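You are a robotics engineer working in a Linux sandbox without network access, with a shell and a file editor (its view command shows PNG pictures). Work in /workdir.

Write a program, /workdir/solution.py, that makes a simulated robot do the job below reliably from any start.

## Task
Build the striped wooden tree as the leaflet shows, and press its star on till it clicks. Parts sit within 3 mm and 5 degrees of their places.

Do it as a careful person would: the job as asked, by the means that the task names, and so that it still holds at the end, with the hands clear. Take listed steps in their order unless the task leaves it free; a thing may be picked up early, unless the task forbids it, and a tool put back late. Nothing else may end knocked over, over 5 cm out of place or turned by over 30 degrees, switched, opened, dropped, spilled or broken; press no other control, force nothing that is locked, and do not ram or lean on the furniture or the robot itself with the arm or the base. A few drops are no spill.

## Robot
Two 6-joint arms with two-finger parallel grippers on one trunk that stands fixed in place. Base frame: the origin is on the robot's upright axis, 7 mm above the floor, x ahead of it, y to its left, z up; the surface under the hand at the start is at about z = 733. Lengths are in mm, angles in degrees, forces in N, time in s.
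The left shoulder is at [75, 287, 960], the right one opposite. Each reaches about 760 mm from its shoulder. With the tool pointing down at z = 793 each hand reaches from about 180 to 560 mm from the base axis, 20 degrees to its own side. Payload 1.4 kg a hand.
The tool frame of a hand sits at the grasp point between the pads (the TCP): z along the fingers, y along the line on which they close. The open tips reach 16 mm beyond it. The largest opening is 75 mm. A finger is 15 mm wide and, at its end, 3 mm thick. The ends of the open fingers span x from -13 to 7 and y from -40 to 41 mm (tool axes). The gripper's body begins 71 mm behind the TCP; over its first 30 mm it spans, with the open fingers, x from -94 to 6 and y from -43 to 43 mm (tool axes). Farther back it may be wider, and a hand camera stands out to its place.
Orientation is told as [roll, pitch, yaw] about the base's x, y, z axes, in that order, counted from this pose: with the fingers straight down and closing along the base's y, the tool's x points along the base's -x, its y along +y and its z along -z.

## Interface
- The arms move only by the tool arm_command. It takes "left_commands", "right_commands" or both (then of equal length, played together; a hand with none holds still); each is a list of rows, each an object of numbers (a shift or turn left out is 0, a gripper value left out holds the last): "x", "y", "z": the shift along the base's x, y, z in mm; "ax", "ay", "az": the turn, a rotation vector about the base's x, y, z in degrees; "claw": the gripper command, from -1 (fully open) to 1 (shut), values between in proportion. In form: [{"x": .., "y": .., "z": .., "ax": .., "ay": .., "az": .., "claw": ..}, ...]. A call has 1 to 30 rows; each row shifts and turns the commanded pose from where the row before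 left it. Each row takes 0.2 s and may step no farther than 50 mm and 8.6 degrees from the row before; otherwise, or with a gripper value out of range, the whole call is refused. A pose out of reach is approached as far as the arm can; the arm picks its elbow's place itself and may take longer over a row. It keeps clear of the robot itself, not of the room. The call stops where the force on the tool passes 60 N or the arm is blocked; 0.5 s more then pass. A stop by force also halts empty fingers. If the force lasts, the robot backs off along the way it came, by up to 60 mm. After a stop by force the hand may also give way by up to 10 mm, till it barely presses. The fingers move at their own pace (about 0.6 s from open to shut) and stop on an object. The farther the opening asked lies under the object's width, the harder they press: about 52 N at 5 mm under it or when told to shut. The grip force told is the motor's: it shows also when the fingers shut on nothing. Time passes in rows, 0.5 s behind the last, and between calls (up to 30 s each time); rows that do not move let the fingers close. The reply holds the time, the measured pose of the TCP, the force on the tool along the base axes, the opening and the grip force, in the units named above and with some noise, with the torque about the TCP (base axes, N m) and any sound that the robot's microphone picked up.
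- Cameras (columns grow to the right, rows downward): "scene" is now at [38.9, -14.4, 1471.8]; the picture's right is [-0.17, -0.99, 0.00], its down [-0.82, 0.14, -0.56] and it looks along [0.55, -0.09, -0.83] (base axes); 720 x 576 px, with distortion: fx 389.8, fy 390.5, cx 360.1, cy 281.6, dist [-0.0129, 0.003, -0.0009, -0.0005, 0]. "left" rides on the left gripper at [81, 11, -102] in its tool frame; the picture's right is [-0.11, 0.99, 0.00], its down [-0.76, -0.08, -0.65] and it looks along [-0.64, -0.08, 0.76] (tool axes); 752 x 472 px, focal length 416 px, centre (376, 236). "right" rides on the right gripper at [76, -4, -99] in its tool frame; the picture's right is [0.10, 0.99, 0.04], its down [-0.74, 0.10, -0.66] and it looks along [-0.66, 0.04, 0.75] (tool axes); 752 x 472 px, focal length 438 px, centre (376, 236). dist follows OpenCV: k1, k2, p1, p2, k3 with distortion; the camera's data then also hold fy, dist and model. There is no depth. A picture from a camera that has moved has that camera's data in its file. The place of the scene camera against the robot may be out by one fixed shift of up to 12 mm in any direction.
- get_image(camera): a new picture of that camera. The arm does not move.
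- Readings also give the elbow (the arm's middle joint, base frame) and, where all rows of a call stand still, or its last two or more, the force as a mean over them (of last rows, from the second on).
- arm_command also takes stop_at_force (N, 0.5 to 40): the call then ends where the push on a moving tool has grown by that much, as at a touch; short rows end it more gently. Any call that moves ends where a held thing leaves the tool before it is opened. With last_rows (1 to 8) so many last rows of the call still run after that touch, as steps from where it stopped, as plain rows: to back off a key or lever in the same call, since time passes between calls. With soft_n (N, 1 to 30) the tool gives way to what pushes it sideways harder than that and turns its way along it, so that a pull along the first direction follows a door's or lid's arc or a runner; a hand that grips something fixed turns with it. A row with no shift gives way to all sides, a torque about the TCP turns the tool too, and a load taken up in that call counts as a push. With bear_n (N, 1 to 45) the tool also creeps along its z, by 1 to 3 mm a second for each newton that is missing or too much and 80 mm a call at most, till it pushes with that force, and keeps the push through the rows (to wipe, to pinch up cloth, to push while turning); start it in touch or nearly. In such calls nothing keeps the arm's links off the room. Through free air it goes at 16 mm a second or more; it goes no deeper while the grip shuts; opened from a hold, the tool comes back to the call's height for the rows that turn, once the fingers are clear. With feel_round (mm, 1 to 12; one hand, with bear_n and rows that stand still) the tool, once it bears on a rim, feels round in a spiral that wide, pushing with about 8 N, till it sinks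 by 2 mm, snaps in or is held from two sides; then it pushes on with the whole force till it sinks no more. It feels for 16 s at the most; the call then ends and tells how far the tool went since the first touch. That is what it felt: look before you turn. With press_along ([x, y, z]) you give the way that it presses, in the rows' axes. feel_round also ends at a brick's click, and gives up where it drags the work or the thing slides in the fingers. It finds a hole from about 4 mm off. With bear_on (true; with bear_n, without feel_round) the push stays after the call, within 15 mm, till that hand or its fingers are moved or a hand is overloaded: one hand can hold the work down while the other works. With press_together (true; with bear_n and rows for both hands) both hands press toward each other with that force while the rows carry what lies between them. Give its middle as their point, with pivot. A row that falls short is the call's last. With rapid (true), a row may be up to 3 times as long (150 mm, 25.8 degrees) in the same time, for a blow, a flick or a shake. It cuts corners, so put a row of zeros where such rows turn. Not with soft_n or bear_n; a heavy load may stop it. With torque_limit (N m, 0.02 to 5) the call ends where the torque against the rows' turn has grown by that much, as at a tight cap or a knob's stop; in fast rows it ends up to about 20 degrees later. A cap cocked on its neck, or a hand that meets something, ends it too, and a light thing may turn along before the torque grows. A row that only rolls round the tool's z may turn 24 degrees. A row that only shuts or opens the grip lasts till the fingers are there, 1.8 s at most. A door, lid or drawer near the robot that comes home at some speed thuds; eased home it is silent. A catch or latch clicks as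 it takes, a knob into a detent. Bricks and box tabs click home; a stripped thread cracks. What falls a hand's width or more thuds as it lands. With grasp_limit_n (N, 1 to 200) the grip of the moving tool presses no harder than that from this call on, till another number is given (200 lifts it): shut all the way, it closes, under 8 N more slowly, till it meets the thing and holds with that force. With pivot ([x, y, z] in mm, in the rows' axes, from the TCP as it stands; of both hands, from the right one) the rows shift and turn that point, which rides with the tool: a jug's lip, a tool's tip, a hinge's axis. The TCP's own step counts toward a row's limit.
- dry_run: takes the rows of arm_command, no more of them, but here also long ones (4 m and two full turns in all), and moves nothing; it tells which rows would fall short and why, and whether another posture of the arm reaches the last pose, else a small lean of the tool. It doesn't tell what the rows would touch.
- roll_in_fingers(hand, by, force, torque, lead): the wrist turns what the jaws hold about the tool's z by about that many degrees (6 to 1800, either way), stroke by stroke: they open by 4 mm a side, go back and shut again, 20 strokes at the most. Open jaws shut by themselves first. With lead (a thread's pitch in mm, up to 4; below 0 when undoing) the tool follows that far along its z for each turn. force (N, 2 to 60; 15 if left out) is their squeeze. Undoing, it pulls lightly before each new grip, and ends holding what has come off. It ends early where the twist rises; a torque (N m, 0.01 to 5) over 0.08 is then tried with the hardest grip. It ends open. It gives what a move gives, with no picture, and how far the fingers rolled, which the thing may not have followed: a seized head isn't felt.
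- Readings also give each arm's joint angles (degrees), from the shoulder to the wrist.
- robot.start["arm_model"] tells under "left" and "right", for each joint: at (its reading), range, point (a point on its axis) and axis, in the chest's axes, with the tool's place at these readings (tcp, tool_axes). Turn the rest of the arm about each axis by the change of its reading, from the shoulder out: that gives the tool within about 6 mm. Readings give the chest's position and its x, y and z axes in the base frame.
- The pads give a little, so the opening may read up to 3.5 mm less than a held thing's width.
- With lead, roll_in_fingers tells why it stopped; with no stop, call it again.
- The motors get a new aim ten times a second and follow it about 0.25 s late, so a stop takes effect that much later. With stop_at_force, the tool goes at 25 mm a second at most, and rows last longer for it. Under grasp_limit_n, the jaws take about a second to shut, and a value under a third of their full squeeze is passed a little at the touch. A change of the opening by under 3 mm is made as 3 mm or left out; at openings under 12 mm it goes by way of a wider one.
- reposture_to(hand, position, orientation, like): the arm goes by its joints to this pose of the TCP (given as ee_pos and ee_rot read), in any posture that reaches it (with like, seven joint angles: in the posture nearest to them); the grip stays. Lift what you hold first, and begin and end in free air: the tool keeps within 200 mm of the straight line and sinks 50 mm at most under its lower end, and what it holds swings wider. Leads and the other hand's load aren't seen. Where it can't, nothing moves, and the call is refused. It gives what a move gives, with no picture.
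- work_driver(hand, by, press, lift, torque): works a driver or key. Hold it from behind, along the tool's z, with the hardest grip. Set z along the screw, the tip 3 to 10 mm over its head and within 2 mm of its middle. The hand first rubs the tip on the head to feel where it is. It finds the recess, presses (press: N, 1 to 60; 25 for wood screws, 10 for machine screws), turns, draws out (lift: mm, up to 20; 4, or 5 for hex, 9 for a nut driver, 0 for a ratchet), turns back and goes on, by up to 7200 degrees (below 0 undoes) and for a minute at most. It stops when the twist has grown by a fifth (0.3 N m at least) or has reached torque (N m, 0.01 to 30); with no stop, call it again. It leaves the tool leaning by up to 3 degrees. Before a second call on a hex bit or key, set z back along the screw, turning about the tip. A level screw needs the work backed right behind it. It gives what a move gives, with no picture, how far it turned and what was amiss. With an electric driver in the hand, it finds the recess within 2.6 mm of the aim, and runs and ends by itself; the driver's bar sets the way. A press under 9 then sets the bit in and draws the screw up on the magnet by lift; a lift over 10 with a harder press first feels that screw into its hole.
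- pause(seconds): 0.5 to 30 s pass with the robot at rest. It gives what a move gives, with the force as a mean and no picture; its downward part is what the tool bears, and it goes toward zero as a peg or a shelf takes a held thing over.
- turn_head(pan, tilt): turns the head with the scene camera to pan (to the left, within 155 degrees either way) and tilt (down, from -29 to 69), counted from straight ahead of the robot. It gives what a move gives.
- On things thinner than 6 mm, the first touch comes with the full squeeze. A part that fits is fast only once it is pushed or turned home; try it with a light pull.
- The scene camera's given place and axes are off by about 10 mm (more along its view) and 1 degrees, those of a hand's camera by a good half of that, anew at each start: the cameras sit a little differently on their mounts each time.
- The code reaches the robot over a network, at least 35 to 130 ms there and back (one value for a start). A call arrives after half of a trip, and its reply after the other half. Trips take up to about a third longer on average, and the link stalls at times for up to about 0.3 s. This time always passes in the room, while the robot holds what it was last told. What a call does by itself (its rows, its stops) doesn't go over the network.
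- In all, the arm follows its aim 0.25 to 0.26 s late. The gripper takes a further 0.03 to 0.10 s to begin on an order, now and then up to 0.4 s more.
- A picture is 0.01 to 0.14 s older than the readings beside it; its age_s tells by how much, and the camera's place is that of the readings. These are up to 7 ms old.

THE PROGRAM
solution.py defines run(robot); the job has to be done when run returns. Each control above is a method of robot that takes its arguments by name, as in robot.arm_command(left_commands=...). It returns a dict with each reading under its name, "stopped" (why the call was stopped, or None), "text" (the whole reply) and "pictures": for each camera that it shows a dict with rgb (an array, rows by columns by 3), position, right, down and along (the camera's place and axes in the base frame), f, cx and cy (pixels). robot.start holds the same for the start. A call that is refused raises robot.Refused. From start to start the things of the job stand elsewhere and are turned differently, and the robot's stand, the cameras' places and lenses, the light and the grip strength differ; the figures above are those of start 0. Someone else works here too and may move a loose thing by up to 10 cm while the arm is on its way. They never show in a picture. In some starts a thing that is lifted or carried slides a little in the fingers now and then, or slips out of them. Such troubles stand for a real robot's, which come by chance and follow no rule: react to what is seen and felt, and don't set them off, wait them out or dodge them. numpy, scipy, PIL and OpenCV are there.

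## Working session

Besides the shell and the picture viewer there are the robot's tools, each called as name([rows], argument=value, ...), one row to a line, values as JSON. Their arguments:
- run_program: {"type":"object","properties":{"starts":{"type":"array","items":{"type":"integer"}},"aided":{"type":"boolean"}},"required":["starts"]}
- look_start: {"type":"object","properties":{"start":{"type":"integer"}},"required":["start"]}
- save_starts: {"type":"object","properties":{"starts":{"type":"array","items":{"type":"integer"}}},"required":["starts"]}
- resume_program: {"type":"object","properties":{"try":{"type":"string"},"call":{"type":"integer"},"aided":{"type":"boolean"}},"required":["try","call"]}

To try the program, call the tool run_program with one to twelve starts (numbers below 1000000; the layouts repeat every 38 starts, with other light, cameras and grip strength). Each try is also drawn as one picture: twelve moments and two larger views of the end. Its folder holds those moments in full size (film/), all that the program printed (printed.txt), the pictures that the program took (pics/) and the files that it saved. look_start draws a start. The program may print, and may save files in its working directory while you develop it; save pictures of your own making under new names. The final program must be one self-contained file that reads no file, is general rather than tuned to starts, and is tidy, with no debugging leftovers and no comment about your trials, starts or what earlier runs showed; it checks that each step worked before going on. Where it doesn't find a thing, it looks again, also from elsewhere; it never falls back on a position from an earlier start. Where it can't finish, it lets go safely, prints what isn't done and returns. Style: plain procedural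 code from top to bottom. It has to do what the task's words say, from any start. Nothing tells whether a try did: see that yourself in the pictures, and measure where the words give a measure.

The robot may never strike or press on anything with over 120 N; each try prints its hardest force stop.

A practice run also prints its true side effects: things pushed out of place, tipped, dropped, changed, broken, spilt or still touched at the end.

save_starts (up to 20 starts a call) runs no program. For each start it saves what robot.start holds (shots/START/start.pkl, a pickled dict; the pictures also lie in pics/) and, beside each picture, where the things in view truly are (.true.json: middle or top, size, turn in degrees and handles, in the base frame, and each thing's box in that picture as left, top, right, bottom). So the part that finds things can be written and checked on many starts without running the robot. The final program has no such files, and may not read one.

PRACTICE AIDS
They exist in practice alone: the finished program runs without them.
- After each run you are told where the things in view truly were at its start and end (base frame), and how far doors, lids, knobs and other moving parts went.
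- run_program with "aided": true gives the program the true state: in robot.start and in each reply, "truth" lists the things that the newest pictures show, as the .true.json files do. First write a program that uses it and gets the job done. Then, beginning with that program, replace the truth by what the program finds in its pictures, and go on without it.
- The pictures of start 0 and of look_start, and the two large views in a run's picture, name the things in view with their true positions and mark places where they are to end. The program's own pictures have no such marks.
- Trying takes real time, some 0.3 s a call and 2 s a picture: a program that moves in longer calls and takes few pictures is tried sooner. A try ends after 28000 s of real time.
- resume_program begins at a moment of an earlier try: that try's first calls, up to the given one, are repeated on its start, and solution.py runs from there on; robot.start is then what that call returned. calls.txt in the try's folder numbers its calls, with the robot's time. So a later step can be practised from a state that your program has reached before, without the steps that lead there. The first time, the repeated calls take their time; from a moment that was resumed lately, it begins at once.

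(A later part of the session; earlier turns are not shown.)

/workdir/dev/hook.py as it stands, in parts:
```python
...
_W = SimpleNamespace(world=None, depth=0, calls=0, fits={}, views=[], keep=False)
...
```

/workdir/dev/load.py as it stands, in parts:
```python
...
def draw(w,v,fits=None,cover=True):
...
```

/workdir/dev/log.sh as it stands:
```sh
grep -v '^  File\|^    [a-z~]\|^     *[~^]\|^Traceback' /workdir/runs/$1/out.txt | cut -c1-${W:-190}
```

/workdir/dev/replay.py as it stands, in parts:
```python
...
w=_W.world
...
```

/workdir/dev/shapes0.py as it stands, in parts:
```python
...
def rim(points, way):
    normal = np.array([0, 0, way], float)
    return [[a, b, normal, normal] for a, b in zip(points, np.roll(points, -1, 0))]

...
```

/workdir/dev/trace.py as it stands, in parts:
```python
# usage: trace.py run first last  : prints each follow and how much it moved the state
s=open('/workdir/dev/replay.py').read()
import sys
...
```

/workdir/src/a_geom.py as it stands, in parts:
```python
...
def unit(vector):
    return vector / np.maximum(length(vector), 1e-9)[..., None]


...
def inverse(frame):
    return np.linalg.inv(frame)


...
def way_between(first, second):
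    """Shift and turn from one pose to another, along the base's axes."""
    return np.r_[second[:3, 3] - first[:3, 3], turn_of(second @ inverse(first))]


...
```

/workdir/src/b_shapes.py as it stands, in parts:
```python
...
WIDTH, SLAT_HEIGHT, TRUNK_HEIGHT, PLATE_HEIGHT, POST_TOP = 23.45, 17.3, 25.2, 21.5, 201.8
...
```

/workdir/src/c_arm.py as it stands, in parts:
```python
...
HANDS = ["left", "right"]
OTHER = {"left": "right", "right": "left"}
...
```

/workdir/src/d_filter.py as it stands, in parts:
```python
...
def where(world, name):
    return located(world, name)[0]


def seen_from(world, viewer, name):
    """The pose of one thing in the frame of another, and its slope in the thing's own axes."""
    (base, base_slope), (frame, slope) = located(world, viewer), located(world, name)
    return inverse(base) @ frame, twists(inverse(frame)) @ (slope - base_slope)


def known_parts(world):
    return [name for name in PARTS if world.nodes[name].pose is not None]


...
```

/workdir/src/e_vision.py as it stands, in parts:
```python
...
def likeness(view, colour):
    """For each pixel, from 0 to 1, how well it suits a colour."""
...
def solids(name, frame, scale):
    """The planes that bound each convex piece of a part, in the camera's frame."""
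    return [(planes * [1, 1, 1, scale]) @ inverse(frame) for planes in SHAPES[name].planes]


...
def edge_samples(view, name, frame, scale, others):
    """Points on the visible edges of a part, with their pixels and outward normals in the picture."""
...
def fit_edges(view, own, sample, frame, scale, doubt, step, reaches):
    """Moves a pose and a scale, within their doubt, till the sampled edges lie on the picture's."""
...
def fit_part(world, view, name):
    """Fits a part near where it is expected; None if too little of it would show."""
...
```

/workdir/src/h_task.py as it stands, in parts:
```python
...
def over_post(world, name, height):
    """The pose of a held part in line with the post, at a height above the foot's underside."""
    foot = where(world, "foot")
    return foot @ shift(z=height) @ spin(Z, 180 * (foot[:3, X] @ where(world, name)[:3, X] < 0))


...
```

View /workdir/dev/a.png

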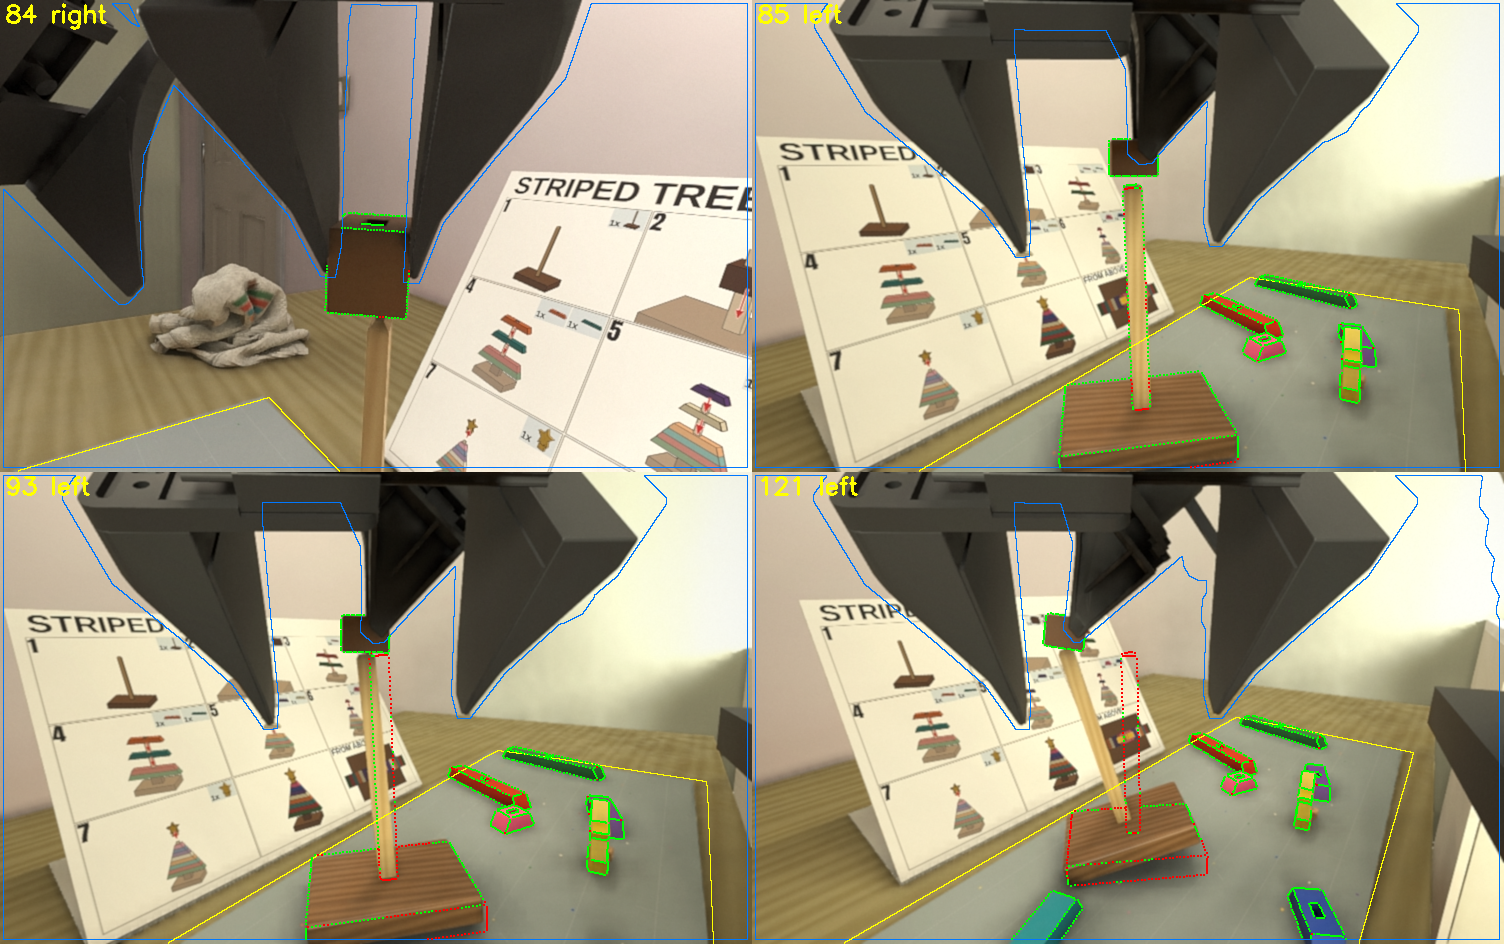

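```bash
cd /workdir && sed -n 1,15p src/e_vision.py; sed -n 50,497p src/e_vision.py
```

```text
# ---------------------------------------------------------------- pictures

FAR = 5000.0
PALE = 0.26
# Outlines of a finger (two ends, the way outward, the number of samples), y counted from its pad.
FINGER_EDGES = [((-47.35, 1.99, -31.46), (-18.2, 0.18, 0.8), (0, -1, 0), 20),
                ((-4, 0, 15.04), (2, 0, 15), (0, -1, 1), 5),
                ((5.52, 0.64, 14.83), (5.85, 1.79, 15.06), (0, 0, 1), 3),
                ((5.85, 3.04, 13.01), (5.88, 6.38, -6), (0, 1, 0), 10),
                ((6.07, 7.43, -12.49), (6.18, 20.8, -44.89), (0, 1, 0), 24)]
RACK_EDGE = ((6, -10, -64), (6, -27, -64), (0, 0, 1), 10)


    cv2.fillConvexPoly(image, hull, float(value))


def robot_cover(world, view):
    """For each pixel, the depth from which on the robot hides what is there."""
    to_eye = inverse(where(world, view.eye))
    bodies = [carried(to_eye, PLATFORM)] if view.camera == "scene" else []
    circle = np.c_[np.cos(np.arange(12) * np.pi / 6), np.sin(np.arange(12) * np.pi / 6)]
    for hand in HANDS:
        frames = [to_eye @ frame for frame in true_links(world, hand, world.arms[hand].joints)]
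        bodies += [carried(frames[-1], body) for body in hand_bodies(world.arms[hand].opening)]
        if hand != view.camera:
            for middle, radius in zip(*link_balls(frames, ROUGH_HAND[3:] * [1, 1, 1, 0.7])):
                across = np.linalg.svd(middle[None])[2][1:]
                bodies.append(middle + radius * circle @ across)
    cover = np.full(view.image.shape[:2], FAR, np.float32)
    for body in sorted(bodies, key=lambda body: -body[:, Z].min()):
        if body[:, Z].min() > 10:
            paint(cover, project(view.shot, body), body[:, Z].min())
    cover[[0, -1]] = cover[:, [0, -1]] = 0
    return cv2.erode(cover, np.ones((7, 7)))


def board_area(world, view, margin):
    """The pixels that show the board, or the table within a margin round it (less on the leaflet's side)."""
    deep, wide = BOARD_HALF * world.scale
    points = grid(np.linspace(-deep - margin, deep + min(margin, 45), 12),
                  np.linspace(-wide - margin, wide + margin, 24), [world.level])
    points = carried(inverse(where(world, view.eye)) @ world.board, points)
    area = np.zeros(view.cover.shape, np.uint8)
    if (points[:, Z] > 30).any():
        paint(area, project(view.shot, points[points[:, Z] > 30]), 1)
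    return area > 0


def tones(image, grey):
    """Hue, saturation and brightness on a log scale, against a grey of the same camera."""
    red, green, blue = cv2.split(np.log((cv2.GaussianBlur(image, (0, 0), 0.8) + 8) / np.float32(grey + 8)))
    warm, lime = red - (green + blue) / 2, 0.866 * (green - blue)
    return np.degrees(np.arctan2(lime, warm)), np.hypot(warm, lime), np.maximum(np.maximum(red, green), blue)


def likeness(view, colour):
    """For each pixel, from 0 to 1, how well it suits a colour."""
    if colour not in view.likeness:
        hue, tolerance, vivid = colour
        hues, saturation, brightness = view.tones
        off = abs((hues - hue + 180) % 360 - 180)
        suits = ramp(off, tolerance + 4, tolerance - 4) * ramp(saturation, 0.35 * vivid, 0.6 * vivid)
        if vivid < PALE:
            suits = np.maximum(suits, ramp(view.image.max(-1), 235, 250))
        view.likeness[colour] = np.float32(suits * ramp(saturation, 2.2 * vivid, 1.7 * vivid))
    return view.likeness[colour]


def colour_in(view, name, area):
    """The shade that a part has in an area of the picture, with a narrower tolerance."""
    hue, _, vivid = COLOURS[name]
    area = area & (likeness(view, COLOURS[name]) > 0.3)
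    if area.sum() < 10:
        return COLOURS[name]
    return (hue + np.median((view.tones[0][area] - hue + 180) % 360 - 180), 8 + 3 / vivid,
            np.sqrt(vivid * np.median(view.tones[1][area])))


def find_board(world, view):
    """Fits the grey board's rectangle in a plan of the table that is made from the picture."""
    cell = 5.0
    xs, ys = np.arange(-100, 950, cell), np.arange(-750, 750, cell)
    points = grid(xs, ys, [world.level])
    pixels = np.float32(pixels_of(world, view, points)).reshape(len(xs), len(ys), 2)
    plan = cv2.remap(view.image, pixels, None, cv2.INTER_LINEAR)
    free = cv2.remap(view.cover, pixels, None, cv2.INTER_NEAREST) == FAR
    ahead = free & (abs(xs - 410) < 80)[:, None] & (abs(ys) < 200)
    if ahead.sum() < 200:
        return False
    _, saturation, brightness = tones(plan, np.median(plan[ahead], 0))
    gain = np.float32((ramp(saturation, 0.2, 0.1) * ramp(abs(brightness + 0.1), 0.6, 0.4) - 0.5) * free)
    gain, best = cv2.GaussianBlur(gain, (0, 0), 3), 0.1
    for yaw in np.arange(-60, 60, 1.5):
        stencil = np.zeros((161, 181), np.float32)
        paint(stencil, carried(spin(Z, yaw), ring(*2 * BOARD_HALF, 0))[:, [Y, X]] / cell + [90, 80], 1)
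        _, score, _, (column, row) = cv2.minMaxLoc(cv2.matchTemplate(gain, stencil / stencil.sum(), cv2.TM_CCORR))
        if score > best:
            best, world.board = score, shift(xs[row + 80], ys[column + 90]) @ spin(Z, yaw)
    return world.board is not None


def take_view(world, camera):
    """A new picture with what is needed to find parts in it; None if the board's grey is unknown."""
    shot = world.robot.get_image(camera=camera)["pictures"][camera]
    view = SimpleNamespace(camera=camera, eye=camera + " camera", shot=shot,
                           image=np.float32(shot["rgb"]), likeness={})
    if camera in HANDS:
        arm = world.arms[camera]
        note_joints(world, camera, joints_for(camera, given_pose(shot) @ inverse(arm.bracket)))
        if arm.finger_fits < 3 and arm.opening > WIDEST - 3:
            arm.finger_fits += fit_fingers(world, view)
    else:
        world.head = given_pose(shot)
    view.cover = robot_cover(world, view)
    if world.board is None and not find_board(world, view):
        return None
    bare = board_area(world, view, -15) & (view.cover == FAR) & (outlines(world, view, known_parts(world)) == 0)
    if bare.sum() > 3000:
        world.greys[camera] = np.median(view.image[bare][::7], 0)
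    if camera not in world.greys:
        return None
    view.tones = tones(view.image, world.greys[camera])
    view.ceiling = gain_ceiling(world, view)
    return view


def outlines(world, view, names):
    image = np.zeros(view.cover.shape, np.uint8)
    for name in names:
        frame = seen_from(world, view.eye, name)[0]
        for body in SHAPES[name].bodies:
            points = carried(frame, body * world.scale)
            if points[:, Z].min() > 10:
                paint(image, project(view.shot, points), 1)
    return image


# ---------------------------------------------------------------- fitting edges

def solids(name, frame, scale):
    """The planes that bound each convex piece of a part, in the camera's frame."""
    return [(planes * [1, 1, 1, scale]) @ inverse(frame) for planes in SHAPES[name].planes]


def hidden(points, pieces):
    result = np.zeros(len(points), bool)
    for planes in pieces:
        slope = points @ planes[:, :3].T
        cut = -(planes[:, 3] + 0.15) / np.where(abs(slope) < 1e-9, 1e-9, slope)
        result |= np.where(slope < 0, cut, 0).max(1) < np.minimum(np.where(slope >= 0, cut, 1).min(1), 1)
    return result


def edge_samples(view, name, frame, scale, others):
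    """Points on the visible edges of a part, with their pixels and outward normals in the picture."""
    shape = SHAPES[name]
    ends, faces = shape.edges[:, :2] * scale, shape.edges[:, 2:]
    sight = unit(ends.mean(1) - inverse(frame)[:3, 3])
    facing = -(faces * sight[:, None]).sum(-1)
    rim = facing.min(1) < 0
    outward = faces.sum(1)
    grazed = unit(np.cross(ends[:, 1] - ends[:, 0], sight))
    grazed = np.where(rim[:, None], grazed * np.sign((grazed * outward).sum(1))[:, None], unit(outward))
    corner = outward / np.maximum(1 + (faces[:, 0] * faces[:, 1]).sum(1), 0.4)[:, None]
    rounding = (grazed - corner) * shape.rounding[:, None]

    in_camera = carried(frame, ends)
    run = np.diff(project(view.shot, in_camera), axis=1)[:, 0]
    span = length(run)
    usable = (facing.max(1) > 0) & (rim | (facing.min(1) > 0.15)) & (in_camera[..., Z].min(1) > 20) & (span > 3)
    counts = np.where(usable, np.minimum(span / 2, 1.6 * span ** 0.65), 0).astype(int)
    edge = np.repeat(np.arange(len(ends)), counts)
    share = (np.arange(len(edge)) - (np.cumsum(counts) - counts)[edge] + 0.5) / counts[edge]
    share = (1 + share * (span[edge] - 2)) / span[edge]
    points = ends[edge, 0] + share[:, None] * (ends[edge, 1] - ends[edge, 0])
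    if len(points) < 8:
        return None
    in_camera = carried(frame, points)
    pixels = project(view.shot, in_camera)
    normals = unit(run[edge])[:, ::-1] * [-1, 1]
    normals *= np.sign(((project(view.shot, carried(frame, points + outward[edge])) - pixels) * normals).sum(1)
                       + 1e-9)[:, None]
    open_to_view = ~hidden(in_camera, solids(name, frame, scale) + others)
    shown = open_to_view & (values_at(view.cover, pixels) > in_camera[:, Z])
    if (shown & rim[edge]).sum() < 8:
        return None
    return SimpleNamespace(points=(points + rounding[edge])[shown] / scale, pixels=pixels[shown],
                           normals=normals[shown], rim=rim[edge][shown], share=shown[open_to_view].mean())


def find_edges(view, own, samples, reach):
    """For each sample, the likeliest edge along its normal, and how far that can be trusted."""
    steps = np.arange(-reach - 3, reach + 3.1, 0.5)
    lines = np.float32(samples.pixels[:, None] + steps[:, None] * samples.normals[:, None])
    along = np.float32(samples.normals[:, None, ::-1] * [-1.2, 1.2])
    profile = sum(cv2.remap(view.image, lines + k * along, None, cv2.INTER_CUBIC, borderMode=cv2.BORDER_REPLICATE)
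                  for k in (-1, 0, 1)) / 3
    colour = cv2.remap(own, lines, None, cv2.INTER_LINEAR)
    inside, outside = np.maximum(colour[:, :-12], colour[:, 3:-9]), np.minimum(colour[:, 12:], colour[:, 9:-3])
    suits = np.where(samples.rim[:, None], (0.15 + inside) * (1.25 - outside), np.maximum(inside, colour[:, 12:]) + 0.1)
    contrast = length(profile[:, 7:-3] - profile[:, 3:-7])
    middle = contrast[:, 1:-1]
    peaks = (middle >= contrast[:, :-2]) & (middle > contrast[:, 2:])
    score = np.sqrt(middle) * suits * np.exp(-0.7 * (steps[6:-6] / reach) ** 2) * peaks
    row, best = np.arange(len(score)), score.argmax(1)
    before, peak, after = (contrast[row, best + k] for k in range(3))
    offset = steps[6:-6][best] + 0.25 * (before - after) / np.minimum(before - 2 * peak + after, -1e-6)
    trust = ramp(peak, 5, 25) * (score[row, best] > 0) * ramp(suits[row, best], 0.1, 0.5)
    return samples.pixels + np.where(trust > 0, offset, 0)[:, None] * samples.normals, trust


def pixel_slopes(shot, frame, points, normals):
    """How far points move along image normals with a step of their frame and with a percent of scale."""
    pixels = project(shot, carried(frame, points))
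    pull = np.stack([((project(shot, carried(frame, points + 0.01 * axis)) - pixels) * normals).sum(1)
                     for axis in np.eye(3)], 1) / 0.01
    return pixels, np.c_[pull, np.radians(np.cross(points, pull)), (pull * points).sum(1) / 100]


def fit_edges(view, own, sample, frame, scale, doubt, step, reaches):
    """Moves a pose and a scale, within their doubt, till the sampled edges lie on the picture's."""
    stiffness = np.zeros((8, 8))
    stiffness[:7, :7], stiffness[7, 7] = inverse(doubt), 1 / 0.3 ** 2
    step = np.r_[step, 0]
    for reach in reaches:
        samples = sample(nudged(frame, step), scale * (1 + step[6] / 100))
        if samples is None:
            return None
        found, trust = find_edges(view, own, samples, reach)
        for tolerance in (reach / 2, reach / 3, reach / 4):
            fit = SimpleNamespace(frame=nudged(frame, step), scale=scale * (1 + step[6] / 100), step=step[:7])
            pixels, slopes = pixel_slopes(view.shot, fit.frame, samples.points * fit.scale, samples.normals)
            slopes = np.c_[slopes, samples.rim]
            misses = ((pixels - found) * samples.normals).sum(1) + step[7] * samples.rim
            weights = trust / (1 + (misses / tolerance) ** 2) / (0.3 * reach) ** 2
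            curvature, gradient = slopes.T @ (slopes * weights[:, None]), slopes.T @ (weights * misses)
            swell = step[7]
            step = step - np.linalg.solve(curvature + stiffness, gradient + stiffness @ step)
    # The last unknown is the swelling of the outline by blur; it is left free.
    leak = curvature[:7, 7] / (curvature[7, 7] + stiffness[7, 7])
    fit.curvature = curvature[:7, :7] - np.outer(leak, curvature[7, :7])
    fit.gradient = gradient[:7] - leak * (gradient[7] + stiffness[7, 7] * swell)
    fit.surprise = fit.step @ stiffness[:7, :7] @ fit.step
    met = ramp(trust, 0, 0.3) * ramp(abs(misses), 1.5, 0.8)
    normals = samples.normals[samples.rim]
    fit.support = eigvalsh(normals.T @ (normals * met[samples.rim, None]) + np.eye(2), normals.T @ normals + np.eye(2))[0]
    fit.met, fit.share, fit.samples = met, samples.share, samples
    return fit


def merit(fit):
    """From 0 to 1, how much of the outline and of all edges a fit has met."""
    return (fit.support + fit.met.mean()) / 2 if fit else 0


def blunted(fit, floor):
    """The fit, made no surer than a floor of doubt allows."""
    softer = inverse(np.eye(7) + fit.curvature @ floor)
    fit.curvature, fit.gradient = softer @ fit.curvature, softer @ fit.gradient
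    return fit


def fit_fingers(world, view):
    """Finds how a hand's camera sits on its bracket from the outline of the open fingers."""
    half = np.array([0, world.arms[view.camera].opening / 2, 0])
    rows = [np.hstack([(np.linspace(first, last, count) + half), np.tile(np.subtract(last, first), (count, 1)),
                       np.tile(outward, (count, 1))]) * np.tile([1, side, 1], 3)
            for side, edges in ((1, FINGER_EDGES), (-1, FINGER_EDGES + [RACK_EDGE]))
            for first, last, outward, count in edges]
    points, along, outward = np.split(np.vstack(rows), 3, axis=1)

    def sample(frame, _):
        pixels, ahead, beside = (project(view.shot, carried(frame, points + 0.01 * way)) for way in (0, along, outward))
        normals = unit(ahead - pixels)[:, ::-1] * [-1, 1]
        normals *= np.sign(((beside - pixels) * normals).sum(1))[:, None]
        shown = ((pixels > 3) & (pixels + 4 < view.image.shape[1::-1])).all(1)
        return SimpleNamespace(points=points[shown], pixels=pixels[shown], normals=normals[shown],
                               rim=shown[shown], share=shown.mean())

    frame, slope = seen_from(world, view.eye, view.camera)
    on_fingers = grid([6], (-half[Y] - 5, half[Y] + 5), range(-40, -15, 2))
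    dark = np.median(values_at(view.image, project(view.shot, carried(frame, on_fingers))), 0)
    _, saturation, brightness = tones(view.image, dark)
    own = np.float32(ramp(saturation, 0.2, 0.1) * ramp(brightness, 0.5, 0.25))
    floor = np.diag([0.4, 0.3, 0.4, 0.4, 0.4, 0.4, 0.01]) ** 2
    doubt = floor + np.pad(slope @ world.cov @ slope.T, (0, 1))
    for start in grid((0, -14, 14), (0, -7, 7), (0, -7, 7)):
        fit = fit_edges(view, own, sample, frame, 1.0, doubt, np.pad(start @ frame[:3, :3], (0, 4)), (24, 16, 8, 5, 3, 2))
        if fit.support > 0.7:
            break
    else:
        return False
    fit.scale = world.scale
    fit.curvature[6] = fit.curvature[:, 6] = fit.gradient[6] = 0
    absorb(world, view.eye, view.camera, blunted(fit, floor))
    return True


# ---------------------------------------------------------------- finding and following parts

def colour_gain(world, view, name):
    """Above 0 where a pixel speaks for a part (with what rides on it), below 0 where against."""
    group = [name] + riders(world, name)
    gain = np.max([likeness(view, world.colours[member]) for member in group], 0) - np.float32(0.5)
    if world.nodes[name].parent is None:
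        gain = np.minimum(gain, view.ceiling)
        gain[outlines(world, view, [other for other in known_parts(world) if other not in group]) > 0] *= 0.2
    return gain * (view.cover == FAR)


def gain_ceiling(world, view):
    """How much a pixel may speak for a loose part: less off the board, and nothing where it looks like the table."""
    on_board = board_area(world, view, -8)
    ceiling = np.where(on_board, 0.5, 0.35 * board_area(world, view, 160))
    table = board_area(world, view, 50) & ~board_area(world, view, 15) & (view.cover == FAR)
    if table.any():
        hue, vivid = np.median(view.tones[0][table]), np.median(view.tones[1][table])
        ceiling[~on_board & (abs(view.tones[0] - hue) < 8) & (abs(view.tones[1] - vivid) < 0.18)] = 0
    return np.float32(ceiling)


def best_overlay(world, view, name, frame, gain, reach):
    """Slides a part's outline over the colour gain; gives the best score and its shift in pixels."""
    members = [(name, frame)] + [(rider, frame @ world.nodes[rider].pose) for rider in riders(world, name)]
    pieces = [project(view.shot, carried(at, body * world.scale)) for member, at in members
              for body in SHAPES[member].bodies]
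    size = np.array(gain.shape[::-1])
    low = np.clip(np.vstack(pieces).min(0), -reach, size).astype(int) - 6
    high = np.clip(np.vstack(pieces).max(0), 0, size + reach).astype(int) + 7
    fine = np.zeros(3 * (high - low)[::-1], np.float32)
    for piece in pieces:
        paint(fine, 3 * (piece - low) + 1, 1)
    inner = cv2.resize(fine, None, fx=1 / 3, fy=1 / 3, interpolation=cv2.INTER_AREA)
    border = cv2.dilate(inner, np.ones((9, 9))) - inner
    stencil = 1.3 * inner / max(inner.sum(), 1) - 0.7 * border / max(border.sum(), 1)
    window = cv2.warpAffine(gain, np.c_[np.eye(2), reach - low], tuple(map(int, high - low + 2 * reach)))
    scores = cv2.matchTemplate(window, np.float32(stencil), cv2.TM_CCORR)
    away = np.linspace(-1, 1, 2 * reach + 1) ** 2
    _, score, _, corner = cv2.minMaxLoc(scores - 0.02 * (away + away[:, None]))
    return score, np.array(corner) - reach


def fit_part(world, view, name):
    """Fits a part near where it is expected; None if too little of it would show."""
    frame, slope = seen_from(world, view.eye, name)
    to_eye = inverse(where(world, view.eye))
    others = [piece for other in known_parts(world) if other != name
              for piece in solids(other, to_eye @ where(world, other), world.scale)]

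    def sample(at, scale):
        return edge_samples(view, name, at, scale, others)

    samples = sample(frame, world.scale)
    if samples is None or samples.share < 0.15:
        return None
    sight = inverse(frame)[:3, 3]
    floor = np.diag([0.15 + 0.2 * length(sight) / view.shot["f"]] * 3 + [0.25, 0.25, 0.25, 0.4]) ** 2
    floor[:3, :3] += np.outer(sight, sight) * 0.003 ** 2
    slope = np.vstack([slope, np.eye(len(world.cov))[SCALE]])
    doubt = slope @ world.cov @ slope.T + floor
    moves = pixel_slopes(view.shot, frame, samples.points, samples.normals)[1]
    blur = np.sqrt(((moves @ doubt) * moves).sum(1).max())
    if samples.share < 0.3 and blur > 12:
        return None
    reaches = (5, 3, 2) if blur < 2.5 else (4, 3, 2, 2) if view.camera == "scene" else (12, 8, 5, 3, 2)
    own = likeness(view, world.colours[name])
    fit = fit_edges(view, own, sample, frame, world.scale, doubt, np.zeros(7), reaches)
    if blur > 2.5 and merit(fit) < 0.85:
        _, offset = best_overlay(world, view, name, frame, colour_gain(world, view, name), int(min(3 * blur, 90)))
        moves = pixel_slopes(view.shot, frame, np.tile(samples.points.mean(0), (2, 1)), np.eye(2))[1]
        step = doubt @ moves.T @ np.linalg.solve(moves @ doubt @ moves.T + 4 * np.eye(2), offset)
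        fit = max(fit, fit_edges(view, own, sample, frame, world.scale, doubt, step, reaches), key=merit)
    return fit and blunted(fit, floor)


def follow(world, view, name):
    """Corrects the state by one part. True: seen as expected; False: not there; None: too little in sight to tell."""
    fit = fit_part(world, view, name)
    if fit and merit(fit) > 0.53 + fit.surprise / 110:
        absorb(world, view.eye, name, fit)
        return True
    return False if fit and fit.share > 0.5 else None


def lying(world, name, face):
    """A part at rest on one of its faces, with its middle over the origin."""
    frame = face @ shift(z=-SHAPES[name].size[Z] * world.scale / 2)
    return shift(z=world.level - carried(frame, SHAPES[name].corners * world.scale)[:, Z].min()) @ frame


def lay(world, name, frame, propped=False):
    """Takes a part to rest on the board, or to be perhaps propped up on something."""
    uneven = [9, 10, 10] if propped else [2, 4, 4] if name in SLATS else [0.2, 0.1, 0.1]
    assume(world, name, None, frame, [12, 12, *uneven, 8])


def faces_for(world, name):
    """The ways in which a part may lie; the first search is for upright parts alone."""
    if name == "foot" or not (world.calibrated or world.setbacks):
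        return [np.eye(4)]
    return [np.eye(4), spin(X, 90)] + {"star": [], "trunk": [spin(Y, 90)]}.get(name, [spin(X, 180)])


def guesses_for(world, view, name):
    """Poses (with score and shade) at which a part's outline covers a patch that may have its colour."""
    to_eye = inverse(where(world, view.eye))
    height = world.level + {"foot": 15, "star": 30}.get(name, 10)
    zoom = view.shot["f"] / max(where(world, view.eye)[Z, 3] - height, 150)
    world.colours[name] = COLOURS[name]
    heat = cv2.GaussianBlur(np.maximum(colour_gain(world, view, name), 0), (0, 0), zoom * (24 if name == "foot" else 8))
    rows, columns = np.indices(heat.shape)
    faces, guesses = faces_for(world, name), []
    for _ in range(6):
        _, warmth, _, peak = cv2.minMaxLoc(heat)
        if warmth < 0.08:
            break
        away = np.hypot(columns - peak[0], rows - peak[1]) / zoom
        reach = SHAPES[name].size[X] / 2 + 10
        heat[away < reach] = 0
        world.colours[name] = colour_in(view, name, away < 12)
        gain = colour_gain(world, view, name)
        spot = shift(*spot_under(world, view, np.array(peak), height)[:2])
        for face in faces:
            turns = spin(Z, np.arange(0, 360 if face[Z, Y] > 0.5 else 180, 10)) @ lying(world, name, face)
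            scores, offsets = zip(*(best_overlay(world, view, name, to_eye @ spot @ turned, gain, int(zoom * reach))
                                    for turned in turns))
            for i in np.flatnonzero((scores >= np.roll(scores, 1)) & (scores > np.roll(scores, -1))):
                frame = shift(*spot_under(world, view, peak + offsets[i], height)[:2]) @ turns[i]
                guesses.append((scores[i], frame, world.colours[name]))
    guesses.sort(key=lambda guess: -guess[0])
    return [guess for guess in guesses[:3 + 2 * len(faces)] if guess[0] > max(0.25, 0.7 * guesses[0][0])]


def middle_of(world, name, frame):
    return (frame @ shift(z=SHAPES[name].size[Z] * world.scale / 2))[..., :3, 3]


def search(world, view, name):
    """Looks for a loose part anywhere on and about the board. From afar, the face it lies on stays in doubt."""
    node, afar = world.nodes[name], view.camera == "scene"
    before = node.parent, node.pose, world.cov.copy(), world.colours[name]
    was_at = np.inf if name in world.missing else middle_of(world, name, where(world, name))
    node.parent, propped = None, world.calibrated and not afar and name != "foot"
    best, choice = 0, None
    for score, frame, colour in guesses_for(world, view, name):
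        world.colours[name] = colour
        lay(world, name, frame, propped)
        fit = fit_part(world, view, name)
        score += merit(fit) + 0.04 * (tilt_of(frame) < 1)
        if fit and fit.support > 0.6 and fit.share > 0.5 and score > best:
            best, choice = score, (frame, colour, fit)
    if choice is None or (afar and length(middle_of(world, name, choice[0]) - was_at) < 5):
        node.parent, node.pose, world.cov, world.colours[name] = before
        return choice is not None
    frame, world.colours[name], fit = choice
    lay(world, name, frame, propped)
    loosen(world, name, [50, 50, 0, 0, 0, 20])
    absorb(world, view.eye, name, fit)
    world.missing.discard(name)
    (world.doubted.add if afar and len(faces_for(world, name)) > 1 else world.doubted.discard)(name)
    return True
```

```bash
cd /workdir && cat dev/trace.py; python dev/trace.py 028_start250 80 84 | cut -c1-200 | grep "right\|foot"; cat > dev/t22.py <<'EOF'
import sys
exec(open('/workdir/dev/replay.py').read())
v=_W.view; name='foot'
frame, slope = seen_from(w, v.eye, name); to_eye = inverse(where(w, v.eye))
others = [piece for other in known_parts(w) if other != name for piece in solids(other, to_eye @ where(w, other), w.scale)]
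s=edge_samples(v,name,frame,w.scale,others); print(s.share,len(s.pixels))
f=fit_part(w,v,name); print(f and (f.support,f.met.mean(),f.surprise))
im=draw(w,v,{'foot':SimpleNamespace(samples=s,met=np.zeros(len(s.pixels)))})[::-1,::-1]
cv2.imwrite('/workdir/dev/a.png',cv2.resize(im[200:,250:500],None,fx=3,fy=3))
EOF
python dev/t22.py 028_start250 84
```

```text
# usage: trace.py run first last  : prints each follow and how much it moved the state
s=open('/workdir/dev/replay.py').read()
import sys
A=int(sys.argv[2]); del sys.argv[2]
s=s.replace("want=list(","""_f0=follow
def follow(w,v,n):
    b={k:where(w,k) for k in known_parts(w)+['scene camera']}; c={h:w.nodes[h+' camera'].pose for h in HANDS}; sc=w.scale
    r=_f0(w,v,n); f=_W.fits.get(n)
    if _W.calls>=A and f:
        d={k:way_between(b[k],where(w,k)) for k in b}
        print(_W.calls,v.camera,n,r,'sup %.2f met %.2f sur %.0f share %.2f'%(f.support,f.met.mean(),f.surprise,f.share),'step',f.step,'| scene',d['scene camera'],'sc %.2f'%(100*(w.scale/sc-1)),file=sys.stderr)
    return r
want=list(""")
exec(s)
0.12576687116564417 82
None80 right trunk True sup 0.97 met 0.97 sur 2 share 0.68 step [-0.2 -0.3  0.1  0.1 -0.2 -1.1  0. ] | scene [-0. -0.  0.  0. -0.  0.] sc 0.00
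81 left green True sup 1.00 met 0.95 sur 2 share 1.00 step [-2.7  0.9  1.7  0.4  0.1 -0.1 -0.2] | scene [ 0.1  0.1  0.1 -0.   0.  -0. ] sc -0.01
81 left purple True sup 0.88 met 0.84 sur 1 share 1.00 step [-0.4 -0.2  0.2  0.  -0.2  0.1 -0.1] | scene [ 0.  -0.   0.1  0.   0.  -0. ] sc -0.01
81 left red True sup 0.92 met 0.94 sur 1 share 1.00 step [-0.7  0.7  0.1  0.1 -0.1 -0.1 -0.2] | scene [ 0.1 -0.   0.  -0.   0.  -0. ] sc -0.00
81 left pink True sup 0.98 met 0.98 sur 1 share 1.00 step [-0.2 -0.3 -0.2 -0.   0.3  0.2 -0.1] | scene [ 0.  -0.  -0.1 -0.  -0.   0. ] sc -0.00
81 left star True sup 0.98 met 0.99 sur 3 share 1.00 step [ 0.4 -0.2 -0.2  0.2  0.4 -0.1  0.1] | scene [ 0.   0.1  0.   0.  -0.   0. ] sc 0.02
81 left foot True sup 0.75 met 0.86 sur 13 share 0.88 step [ 1.7  0.7 -0.7  0.9 -0.2 -0.1 -0.2] | scene [ 0.2 -0.3 -0.2  0.   0.   0. ] sc -0.01
81 left trunk True sup 1.00 met 1.00 sur 1 share 0.76 step [-0.2 -1.2 -0.   0.2 -0.1 -0.4 -0.1] | scene [-0.1 -0.   0.2 -0.  -0.   0. ] sc 0.02
84 right trunk True sup 0.95 met 0.97 sur 0 share 0.72 step [ 0.4 -0.  -0.1 -0.   0.  -0.3 -0. ] | scene [ 0. -0.  0.  0.  0.  0.] sc 0.00
```

View /workdir/dev/a.png

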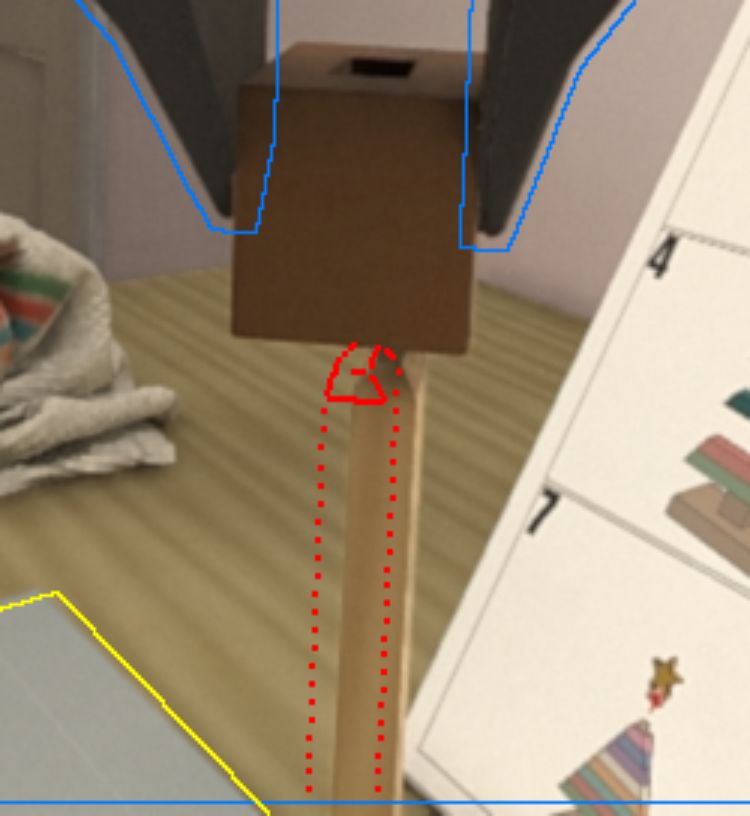

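```bash
cd /workdir && nproc && cat > dev/t23.py <<'EOF'
# residual of the post top in both cameras at the last line-up look
s=open('/workdir/dev/replay.py').read()
import sys
s=s.replace("want=list(","""_l0=look; _R={}
def look(w,c):
    v=_l0(w,c)
    if w.offered and c in HANDS and w.nodes[w.offered].parent in HANDS:
        frame,_=seen_from(w,v.eye,'foot'); to_eye=inverse(where(w,v.eye))
        others=[p for o in known_parts(w) if o!='foot' for p in solids(o,to_eye@where(w,o),w.scale)]
        def sample(at,sc):
            s=edge_samples(v,'foot',at,sc,others)
            if s is None: return None
            k=s.points[:,2]>140
            if (k&s.rim).sum()<8: return None
            return SimpleNamespace(points=s.points[k],pixels=s.pixels[k],normals=s.normals[k],rim=s.rim[k],share=s.share)
        f=fit_edges(v,likeness(v,w.colours['foot']),sample,frame,w.scale,np.diag([2,2,1,.01,.01,.01,.01])**2,np.zeros(7),(14,10,8,5,3,2))
        if f:
            eye=inverse(frame)[:3,3]; side=unit(np.array([-eye[1],eye[0],0]))
            _R[c]='%s n=%3d sh=%.2f mer %.2f lat %5.1f z %4.1f'%(str(v.seen.get('foot'))[0],len(f.met),f.share,f.met.mean(),f.step[:3]@side,f.step[2])
        else: _R[c]='%-41s'%'-'
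    return v
_d0=dip
def dip(w,h,n):
    c=_W.calls; a=dict(_R); e=way_between(over_post(w,n,POST_TOP*w.scale),where(w,n)); _d0(w,h,n)
    print('%4d %-6s hold %s | side %s | est %4.1f %4.1f pushes %d z %.0f'%(c,n,a.get(h),a.get(OTHER[h]),e[0],e[1],_W.calls-c,seen_from(w,'foot',n)[0][2,3]-POST_TOP*w.scale),file=sys.stderr)
want=list(""")
exec(s)
EOF
for s in 229 230 240 243 244 249 250 252 256 262; do echo $s; done | xargs -P 4 -I{} sh -c 'OMP_NUM_THREADS=1 OPENBLAS_NUM_THREADS=1 python dev/t23.py 028_start{} 2> /tmp/t23_{}.txt'; for s in 230 250 256 249; do echo $s; cat /tmp/t23_$s.txt; done
```

```text
2
230
  82 trunk  hold T n= 83 sh=0.19 mer 0.89 lat  -0.1 z  0.4 | side T n= 50 sh=0.53 mer 0.97 lat  -0.5 z -0.3 | est  0.0  0.3 pushes 3 z -10
 129 green  hold T n= 10 sh=0.55 mer 0.99 lat  -0.1 z -0.0 | side T n= 52 sh=0.51 mer 0.93 lat   0.1 z -0.4 | est  0.2 -1.0 pushes 1 z -9
 238 red    hold T n= 36 sh=0.31 mer 0.96 lat  -0.4 z -0.0 | side T n= 52 sh=0.43 mer 0.91 lat  -0.1 z -0.1 | est  0.7 -0.5 pushes 3 z -9
 298 teal   hold T n= 30 sh=0.20 mer 0.87 lat   0.1 z -0.0 | side T n= 49 sh=0.41 mer 0.95 lat   0.1 z -0.4 | est -0.2 -0.3 pushes 6 z -6
 363 orange hold T n= 37 sh=0.14 mer 0.88 lat  -0.7 z -0.0 | side T n= 50 sh=0.38 mer 0.95 lat   0.2 z -0.2 | est -0.3  0.0 pushes 6 z -2
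 441 cream  hold N n= 42 sh=0.11 mer 0.93 lat   0.7 z -0.0 | side T n= 51 sh=0.92 mer 0.94 lat  -0.2 z -0.4 | est  0.4 -0.2 pushes 4 z -9
 502 purple hold T n= 51 sh=0.18 mer 0.98 lat   0.2 z  2.0 | side T n= 60 sh=0.89 mer 0.74 lat   0.3 z  0.5 | est -0.1  0.7 pushes 6 z -6
 554 blue   hold T n= 37 sh=0.09 mer 1.00 lat   0.1 z -0.0 | side T n= 43 sh=0.95 mer 0.96 lat   0.2 z -0.2 | est -0.8  0.1 pushes 1 z -14
 642 pink   hold T n= 42 sh=0.13 mer 0.82 lat  -0.1 z  1.9 | side T n= 42 sh=0.31 mer 0.77 lat  -0.1 z  0.0 | est -0.0  0.2 pushes 6 z -4
 724 star   hold T n= 48 sh=0.14 mer 0.88 lat   0.2 z  0.8 | side T n= 27 sh=0.26 mer 0.86 lat  -0.4 z -0.2 | est  0.7  0.4 pushes 6 z -2
 789 star   hold T n= 50 sh=0.15 mer 0.90 lat   0.3 z  0.6 | side T n= 27 sh=0.24 mer 0.87 lat  -0.3 z -0.1 | est -0.1 -0.5 pushes 6 z -3
 808 star   hold -                                         | side -                                         | est -0.2 -0.4 pushes 6 z -7
250
  85 trunk  hold N n= 82 sh=0.13 mer 0.80 lat   2.8 z  1.5 | side T n= 54 sh=0.88 mer 0.88 lat  -0.2 z -0.1 | est -0.2 -0.3 pushes 6 z 3
 113 trunk  hold N n= 50 sh=0.08 mer 0.82 lat   4.0 z  0.0 | side T n= 51 sh=1.00 mer 0.83 lat  -0.4 z  0.4 | est -0.2 -0.8 pushes 6 z 10
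 149 trunk  hold N n= 96 sh=0.14 mer 0.78 lat   4.7 z  0.4 | side T n= 46 sh=1.00 mer 0.87 lat  -0.4 z  0.4 | est  0.6 -0.7 pushes 6 z 10
 195 trunk  hold T n= 50 sh=0.38 mer 0.87 lat   0.2 z  1.7 | side T n= 82 sh=0.80 mer 0.96 lat   0.6 z -1.1 | est -0.6  0.0 pushes 6 z -1
 214 trunk  hold T n= 51 sh=0.38 mer 0.91 lat   0.2 z  0.3 | side T n= 80 sh=0.70 mer 0.97 lat   0.3 z -1.0 | est -0.6  0.2 pushes 6 z 4
 243 trunk  hold T n= 50 sh=0.38 mer 0.90 lat   0.7 z  1.3 | side T n= 78 sh=0.69 mer 0.97 lat   0.4 z -0.9 | est  0.0 -0.5 pushes 1 z -23
 282 green  hold T n=  8 sh=0.40 mer 1.00 lat   0.5 z -0.0 | side T n= 68 sh=1.00 mer 0.74 lat   0.2 z  0.3 | est -0.4  0.4 pushes 1 z -28
 314 red    hold -                                         | side T n= 46 sh=1.00 mer 0.91 lat   0.1 z -0.3 | est -0.4 -0.4 pushes 1 z -18
 378 teal   hold T n= 37 sh=0.17 mer 0.97 lat   0.5 z -0.0 | side T n= 77 sh=0.99 mer 0.88 lat   0.2 z  0.3 | est  0.7 -0.6 pushes 1 z -21
 414 orange hold -                                         | side T n= 69 sh=0.94 mer 1.00 lat   0.1 z -1.1 | est  0.5  0.8 pushes 1 z -11
 457 cream  hold -                                         | side T n= 69 sh=0.92 mer 0.98 lat   0.1 z -1.0 | est  0.7  0.4 pushes 1 z -12
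 495 purple hold N n= 48 sh=0.09 mer 1.00 lat  -0.4 z -0.0 | side T n= 46 sh=1.00 mer 0.92 lat   0.4 z -0.2 | est -0.1 -0.3 pushes 1 z -9
 538 blue   hold T n= 37 sh=0.11 mer 0.96 lat   0.2 z -0.0 | side T n= 68 sh=0.33 mer 0.98 lat   0.4 z -1.0 | est  0.4  0.9 pushes 1 z -16
 577 pink   hold T n= 70 sh=0.13 mer 0.77 lat   0.3 z -0.1 | side T n= 30 sh=1.00 mer 0.80 lat   0.5 z -0.6 | est  0.3 -0.1 pushes 1 z -10
 615 star   hold T n= 68 sh=0.14 mer 0.77 lat   0.4 z -0.2 | side T n= 25 sh=0.79 mer 0.68 lat   0.7 z -0.4 | est -0.6  0.0 pushes 1 z -10
256
  77 trunk  hold N n= 29 sh=0.08 mer 1.00 lat   0.7 z -0.0 | side T n= 56 sh=0.82 mer 0.93 lat   0.5 z -0.0 | est -0.6 -0.6 pushes 1 z -14
 161 green  hold -                                         | side T n= 48 sh=1.00 mer 0.89 lat  -0.7 z  0.3 | est -0.4 -0.6 pushes 1 z -10
 216 red    hold -                                         | side T n= 63 sh=0.34 mer 0.93 lat  -0.9 z -0.7 | est -0.4  0.9 pushes 3 z -10
 254 teal   hold N n= 33 sh=0.11 mer 0.96 lat   0.3 z -0.0 | side T n= 57 sh=0.94 mer 0.88 lat  -0.3 z -0.6 | est -0.0 -0.6 pushes 1 z -8
 292 orange hold T n= 47 sh=0.19 mer 0.99 lat  -0.2 z -0.0 | side T n= 61 sh=0.31 mer 0.90 lat  -0.4 z -0.5 | est  0.1  0.6 pushes 4 z -15
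 329 cream  hold -                                         | side T n= 56 sh=0.74 mer 0.82 lat   0.1 z -0.4 | est -0.0 -0.2 pushes 4 z -9
 379 purple hold T n= 50 sh=0.11 mer 0.99 lat   0.4 z  0.0 | side T n= 63 sh=0.21 mer 0.93 lat  -0.0 z -0.6 | est  0.1  0.9 pushes 6 z -6
 403 purple hold N n= 62 sh=0.13 mer 0.96 lat  -0.7 z  1.6 | side T n= 63 sh=0.22 mer 0.93 lat  -0.2 z -0.5 | est  0.4  0.1 pushes 6 z -1
 436 purple hold N n= 62 sh=0.13 mer 0.97 lat  -0.6 z  1.4 | side T n= 63 sh=0.21 mer 0.97 lat  -0.4 z -0.5 | est  0.1  0.7 pushes 6 z 2
 497 purple hold T n= 78 sh=0.21 mer 0.92 lat  -0.2 z -0.3 | side T n= 61 sh=0.25 mer 0.85 lat  -0.2 z -0.5 | est -0.5  0.8 pushes 6 z -0
 528 purple hold T n= 80 sh=0.21 mer 0.92 lat  -0.2 z -0.3 | side T n= 57 sh=0.41 mer 0.80 lat  -0.3 z  0.1 | est -0.2  0.8 pushes 2 z -9
 570 blue   hold T n= 17 sh=0.07 mer 0.94 lat  -0.1 z -0.0 | side T n= 47 sh=0.71 mer 0.93 lat  -0.0 z -0.4 | est -0.5 -0.5 pushes 2 z -8
 631 pink   hold T n= 60 sh=0.15 mer 0.86 lat  -0.3 z -0.2 | side T n= 41 sh=0.16 mer 0.94 lat  -0.2 z -0.5 | est  0.8  0.0 pushes 6 z -2
 651 pink   hold T n= 41 sh=0.11 mer 0.82 lat  -0.5 z  2.2 | side T n= 41 sh=0.15 mer 0.86 lat  -0.1 z -0.2 | est -0.4  0.1 pushes 1 z -12
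 696 star   hold T n= 58 sh=0.14 mer 0.78 lat   0.1 z  0.6 | side T n= 27 sh=0.12 mer 0.96 lat  -0.2 z -0.6 | est -0.4  0.6 pushes 6 z -1
 714 star   hold T n= 50 sh=0.12 mer 0.63 lat   0.2 z -0.2 | side T n= 29 sh=0.13 mer 0.91 lat  -0.0 z -0.3 | est  0.5  0.6 pushes 2 z -9
249
 112 trunk  hold N n= 73 sh=0.10 mer 0.98 lat   0.7 z  0.6 | side T n= 55 sh=0.61 mer 0.92 lat   0.7 z -0.6 | est  0.6  0.5 pushes 1 z -8
 223 green  hold T n= 25 sh=0.18 mer 1.00 lat   0.2 z -0.0 | side T n= 55 sh=0.57 mer 0.89 lat   0.2 z -0.5 | est  0.3 -0.3 pushes 2 z -9
 265 red    hold T n= 32 sh=0.17 mer 0.99 lat  -0.1 z -0.0 | side T n= 56 sh=0.51 mer 0.88 lat   0.3 z -0.5 | est  0.7  0.6 pushes 2 z -11
 324 teal   hold N n= 55 sh=0.12 mer 0.98 lat  -0.6 z  0.0 | side T n= 57 sh=0.43 mer 0.85 lat  -1.0 z -0.2 | est  0.2  0.4 pushes 2 z -9
 373 orange hold T n= 35 sh=0.17 mer 1.00 lat  -0.2 z -0.0 | side T n= 55 sh=0.48 mer 0.94 lat  -0.0 z -0.5 | est  0.3 -0.4 pushes 2 z -8
 407 cream  hold T n= 50 sh=0.15 mer 0.99 lat   0.4 z -0.0 | side T n= 55 sh=0.46 mer 0.95 lat  -0.0 z -0.4 | est  0.1  0.6 pushes 3 z -10
 456 purple hold T n= 85 sh=0.17 mer 0.90 lat   0.5 z  0.6 | side T n= 55 sh=0.36 mer 0.87 lat  -0.1 z  0.0 | est -0.8  0.6 pushes 6 z -4
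 495 blue   hold T n= 27 sh=0.09 mer 0.98 lat  -0.4 z -0.0 | side T n= 47 sh=0.37 mer 1.00 lat  -0.1 z -0.7 | est  0.4  0.1 pushes 1 z -8
 538 pink   hold T n= 53 sh=0.10 mer 0.82 lat   0.2 z  2.1 | side T n= 37 sh=0.83 mer 0.82 lat  -0.3 z  0.2 | est -0.1 -0.0 pushes 6 z -5
 578 star   hold T n= 79 sh=0.15 mer 0.85 lat  -0.1 z  1.4 | side T n= 25 sh=0.22 mer 0.85 lat  -0.4 z -0.5 | est -0.2  1.0 pushes 6 z -4
 626 star   hold T n= 70 sh=0.14 mer 0.82 lat  -0.3 z  1.3 | side T n= 25 sh=0.22 mer 1.00 lat  -0.3 z -0.6 | est -0.5  0.7 pushes 3 z -8
```

```bash
cd /workdir && cat runs/029*/printed.txt runs/030*/printed.txt; cat /tmp/t23_*.txt | awk '{p=$(NF-2); c[p]++} END{for(k in c) print k, c[k]}'; cat /tmp/t23_*.txt | grep "hold N\|hold F" | awk '{for(i=1;i<=NF;i++) if($i=="lat"){printf "%s ", $(i+1); break}}'; echo; cat /tmp/t23_*.txt | grep -c "hold -"; cat /tmp/t23_*.txt | grep "hold -" | awk '{printf "%s/%s ", $(NF-2),$NF}'; W=150 sh dev/log.sh 028_start249 | awk '$1>=130 && $1<=200' | grep -v "settled\|slid" | head -70
```

```text
[-0.9 -0.9 -3.3 -1.   1.5] F-1 [ 0.6 -0.5 -3.5 -1.5  2.1] F-0 [ 0.9  1.1 -3.8 -2.   2.9] F0 
[-4.9 -2.8 -7.2 -1.3  2.1] F-2 [ -3.4  -1.6 -10.2  -0.9   2.8] F-1 [ -2.5  -2.8 -12.4  -1.5   3.2] F1 
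0 1
1 53
2 21
3 8
4 5
5 1
6 24
0.7 -0.3 -0.8 0.7 -0.6 2.8 4.0 4.7 -0.4 -0.3 0.7 0.3 -0.7 -0.6 
29
2/-12 3/-10 2/-11 1/-12 6/-7 1/-9 2/-8 6/-2 6/-1 6/-1 1/-13 1/-18 1/-11 1/-12 1/-10 3/-10 2/-8 2/-10 2/-9 1/-10 0/-13 1/-10 3/-10 4/-9 2/-14 1/-8 1/-15 1/-12 1/-11  131   230  look left 6  
 132   232 fingers 0 22.1 56.6
 134   235 look left 5 green:0.63/3 inhand [-69.5   0.2  18.8]
 134   235 thread left green
 134   235  line_up left green
 135   238   >>> [('stopped', 'stopped in row 7 (left hand): the held thing left the tool; the commanded pose is now the measured one')]
 135   238   SETBACK stopped in row 7 (left hand): the held thing left the tool
 136   238 forget green
 139   244 look scene 10  
 139   244 search scene green True (array([487.4, 188.3, 756.9]), -163, 89)
 139   244 make_way green
 139   244  move green
 139   244   approach left green
 141   251    forget green
 142   251    look left 3  
 142   251    search left green True (array([491.1, 188. , 764. ]), -163, 95)
 143   254    fingers 37 36.8 0.0
 145   255    look left 5  
 147   258    look left 2 !foot:0.50/7 
 148   260   fingers 0 0.0 43.6
 149   261   fingers 37 37.0 0.0
 150   263   SETBACK the fingers did not close on the green part
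 153   268 look scene 11  
 153   268 make_way green
 153   268  move green
 153   268   approach left green
 156   275    look left 4  
 157   277    fingers 37 37.0 0.0
 159   280    look left 4  
 161   283    look left 2  
 164   287   fingers 0 0.0 43.1
 165   288   fingers 37 37.0 0.0
 166   290   SETBACK the fingers did not close on the green part
 169   296 look scene 10 !green:0.35/8 
 169   296 search scene green True (array([487.3, 188.1, 756.9]), -163, 88)
 169   296 make_way green
 169   296  move green
 169   296   approach left green
 171   303    forget green
 172   303    look left 3  
 172   303    search left green True (array([488.4, 187.1, 757.6]), -163, 90)
 173   305    fingers 37 37.0 0.1
 175   308    look left 4  
 177   311    look left 2  
 179   314   fingers 0 16.1 55.9
 181   316   look left 4 green:0.98/0 inhand [63.7 15.4  8.6]
 181   316   put_down left green
 183   320    look left 1 green:0.96/2 inhand [64.9 16.8  8.6]
 184   322    let_go left green
 185   324     fingers 31 31.1 0.1
 187   329    forget green
 190   335 look scene 10  
 190   335 search scene green True (array([529. , 351.6, 745.5]), 5, 0)
 190   335 approach left green
 192   340  forget green
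 193   340  look left 0  
 193   340  search left green True (array([531.8, 352.9, 746. ]), 6, 1)
 194   342  fingers 43 43.0 0.1
 196   347  look left 1  
 198   350  look left 2  
```

```bash
cd /workdir && python dev/replay.py 028_start249 142 145 147 172
```

```text
(no output)
```

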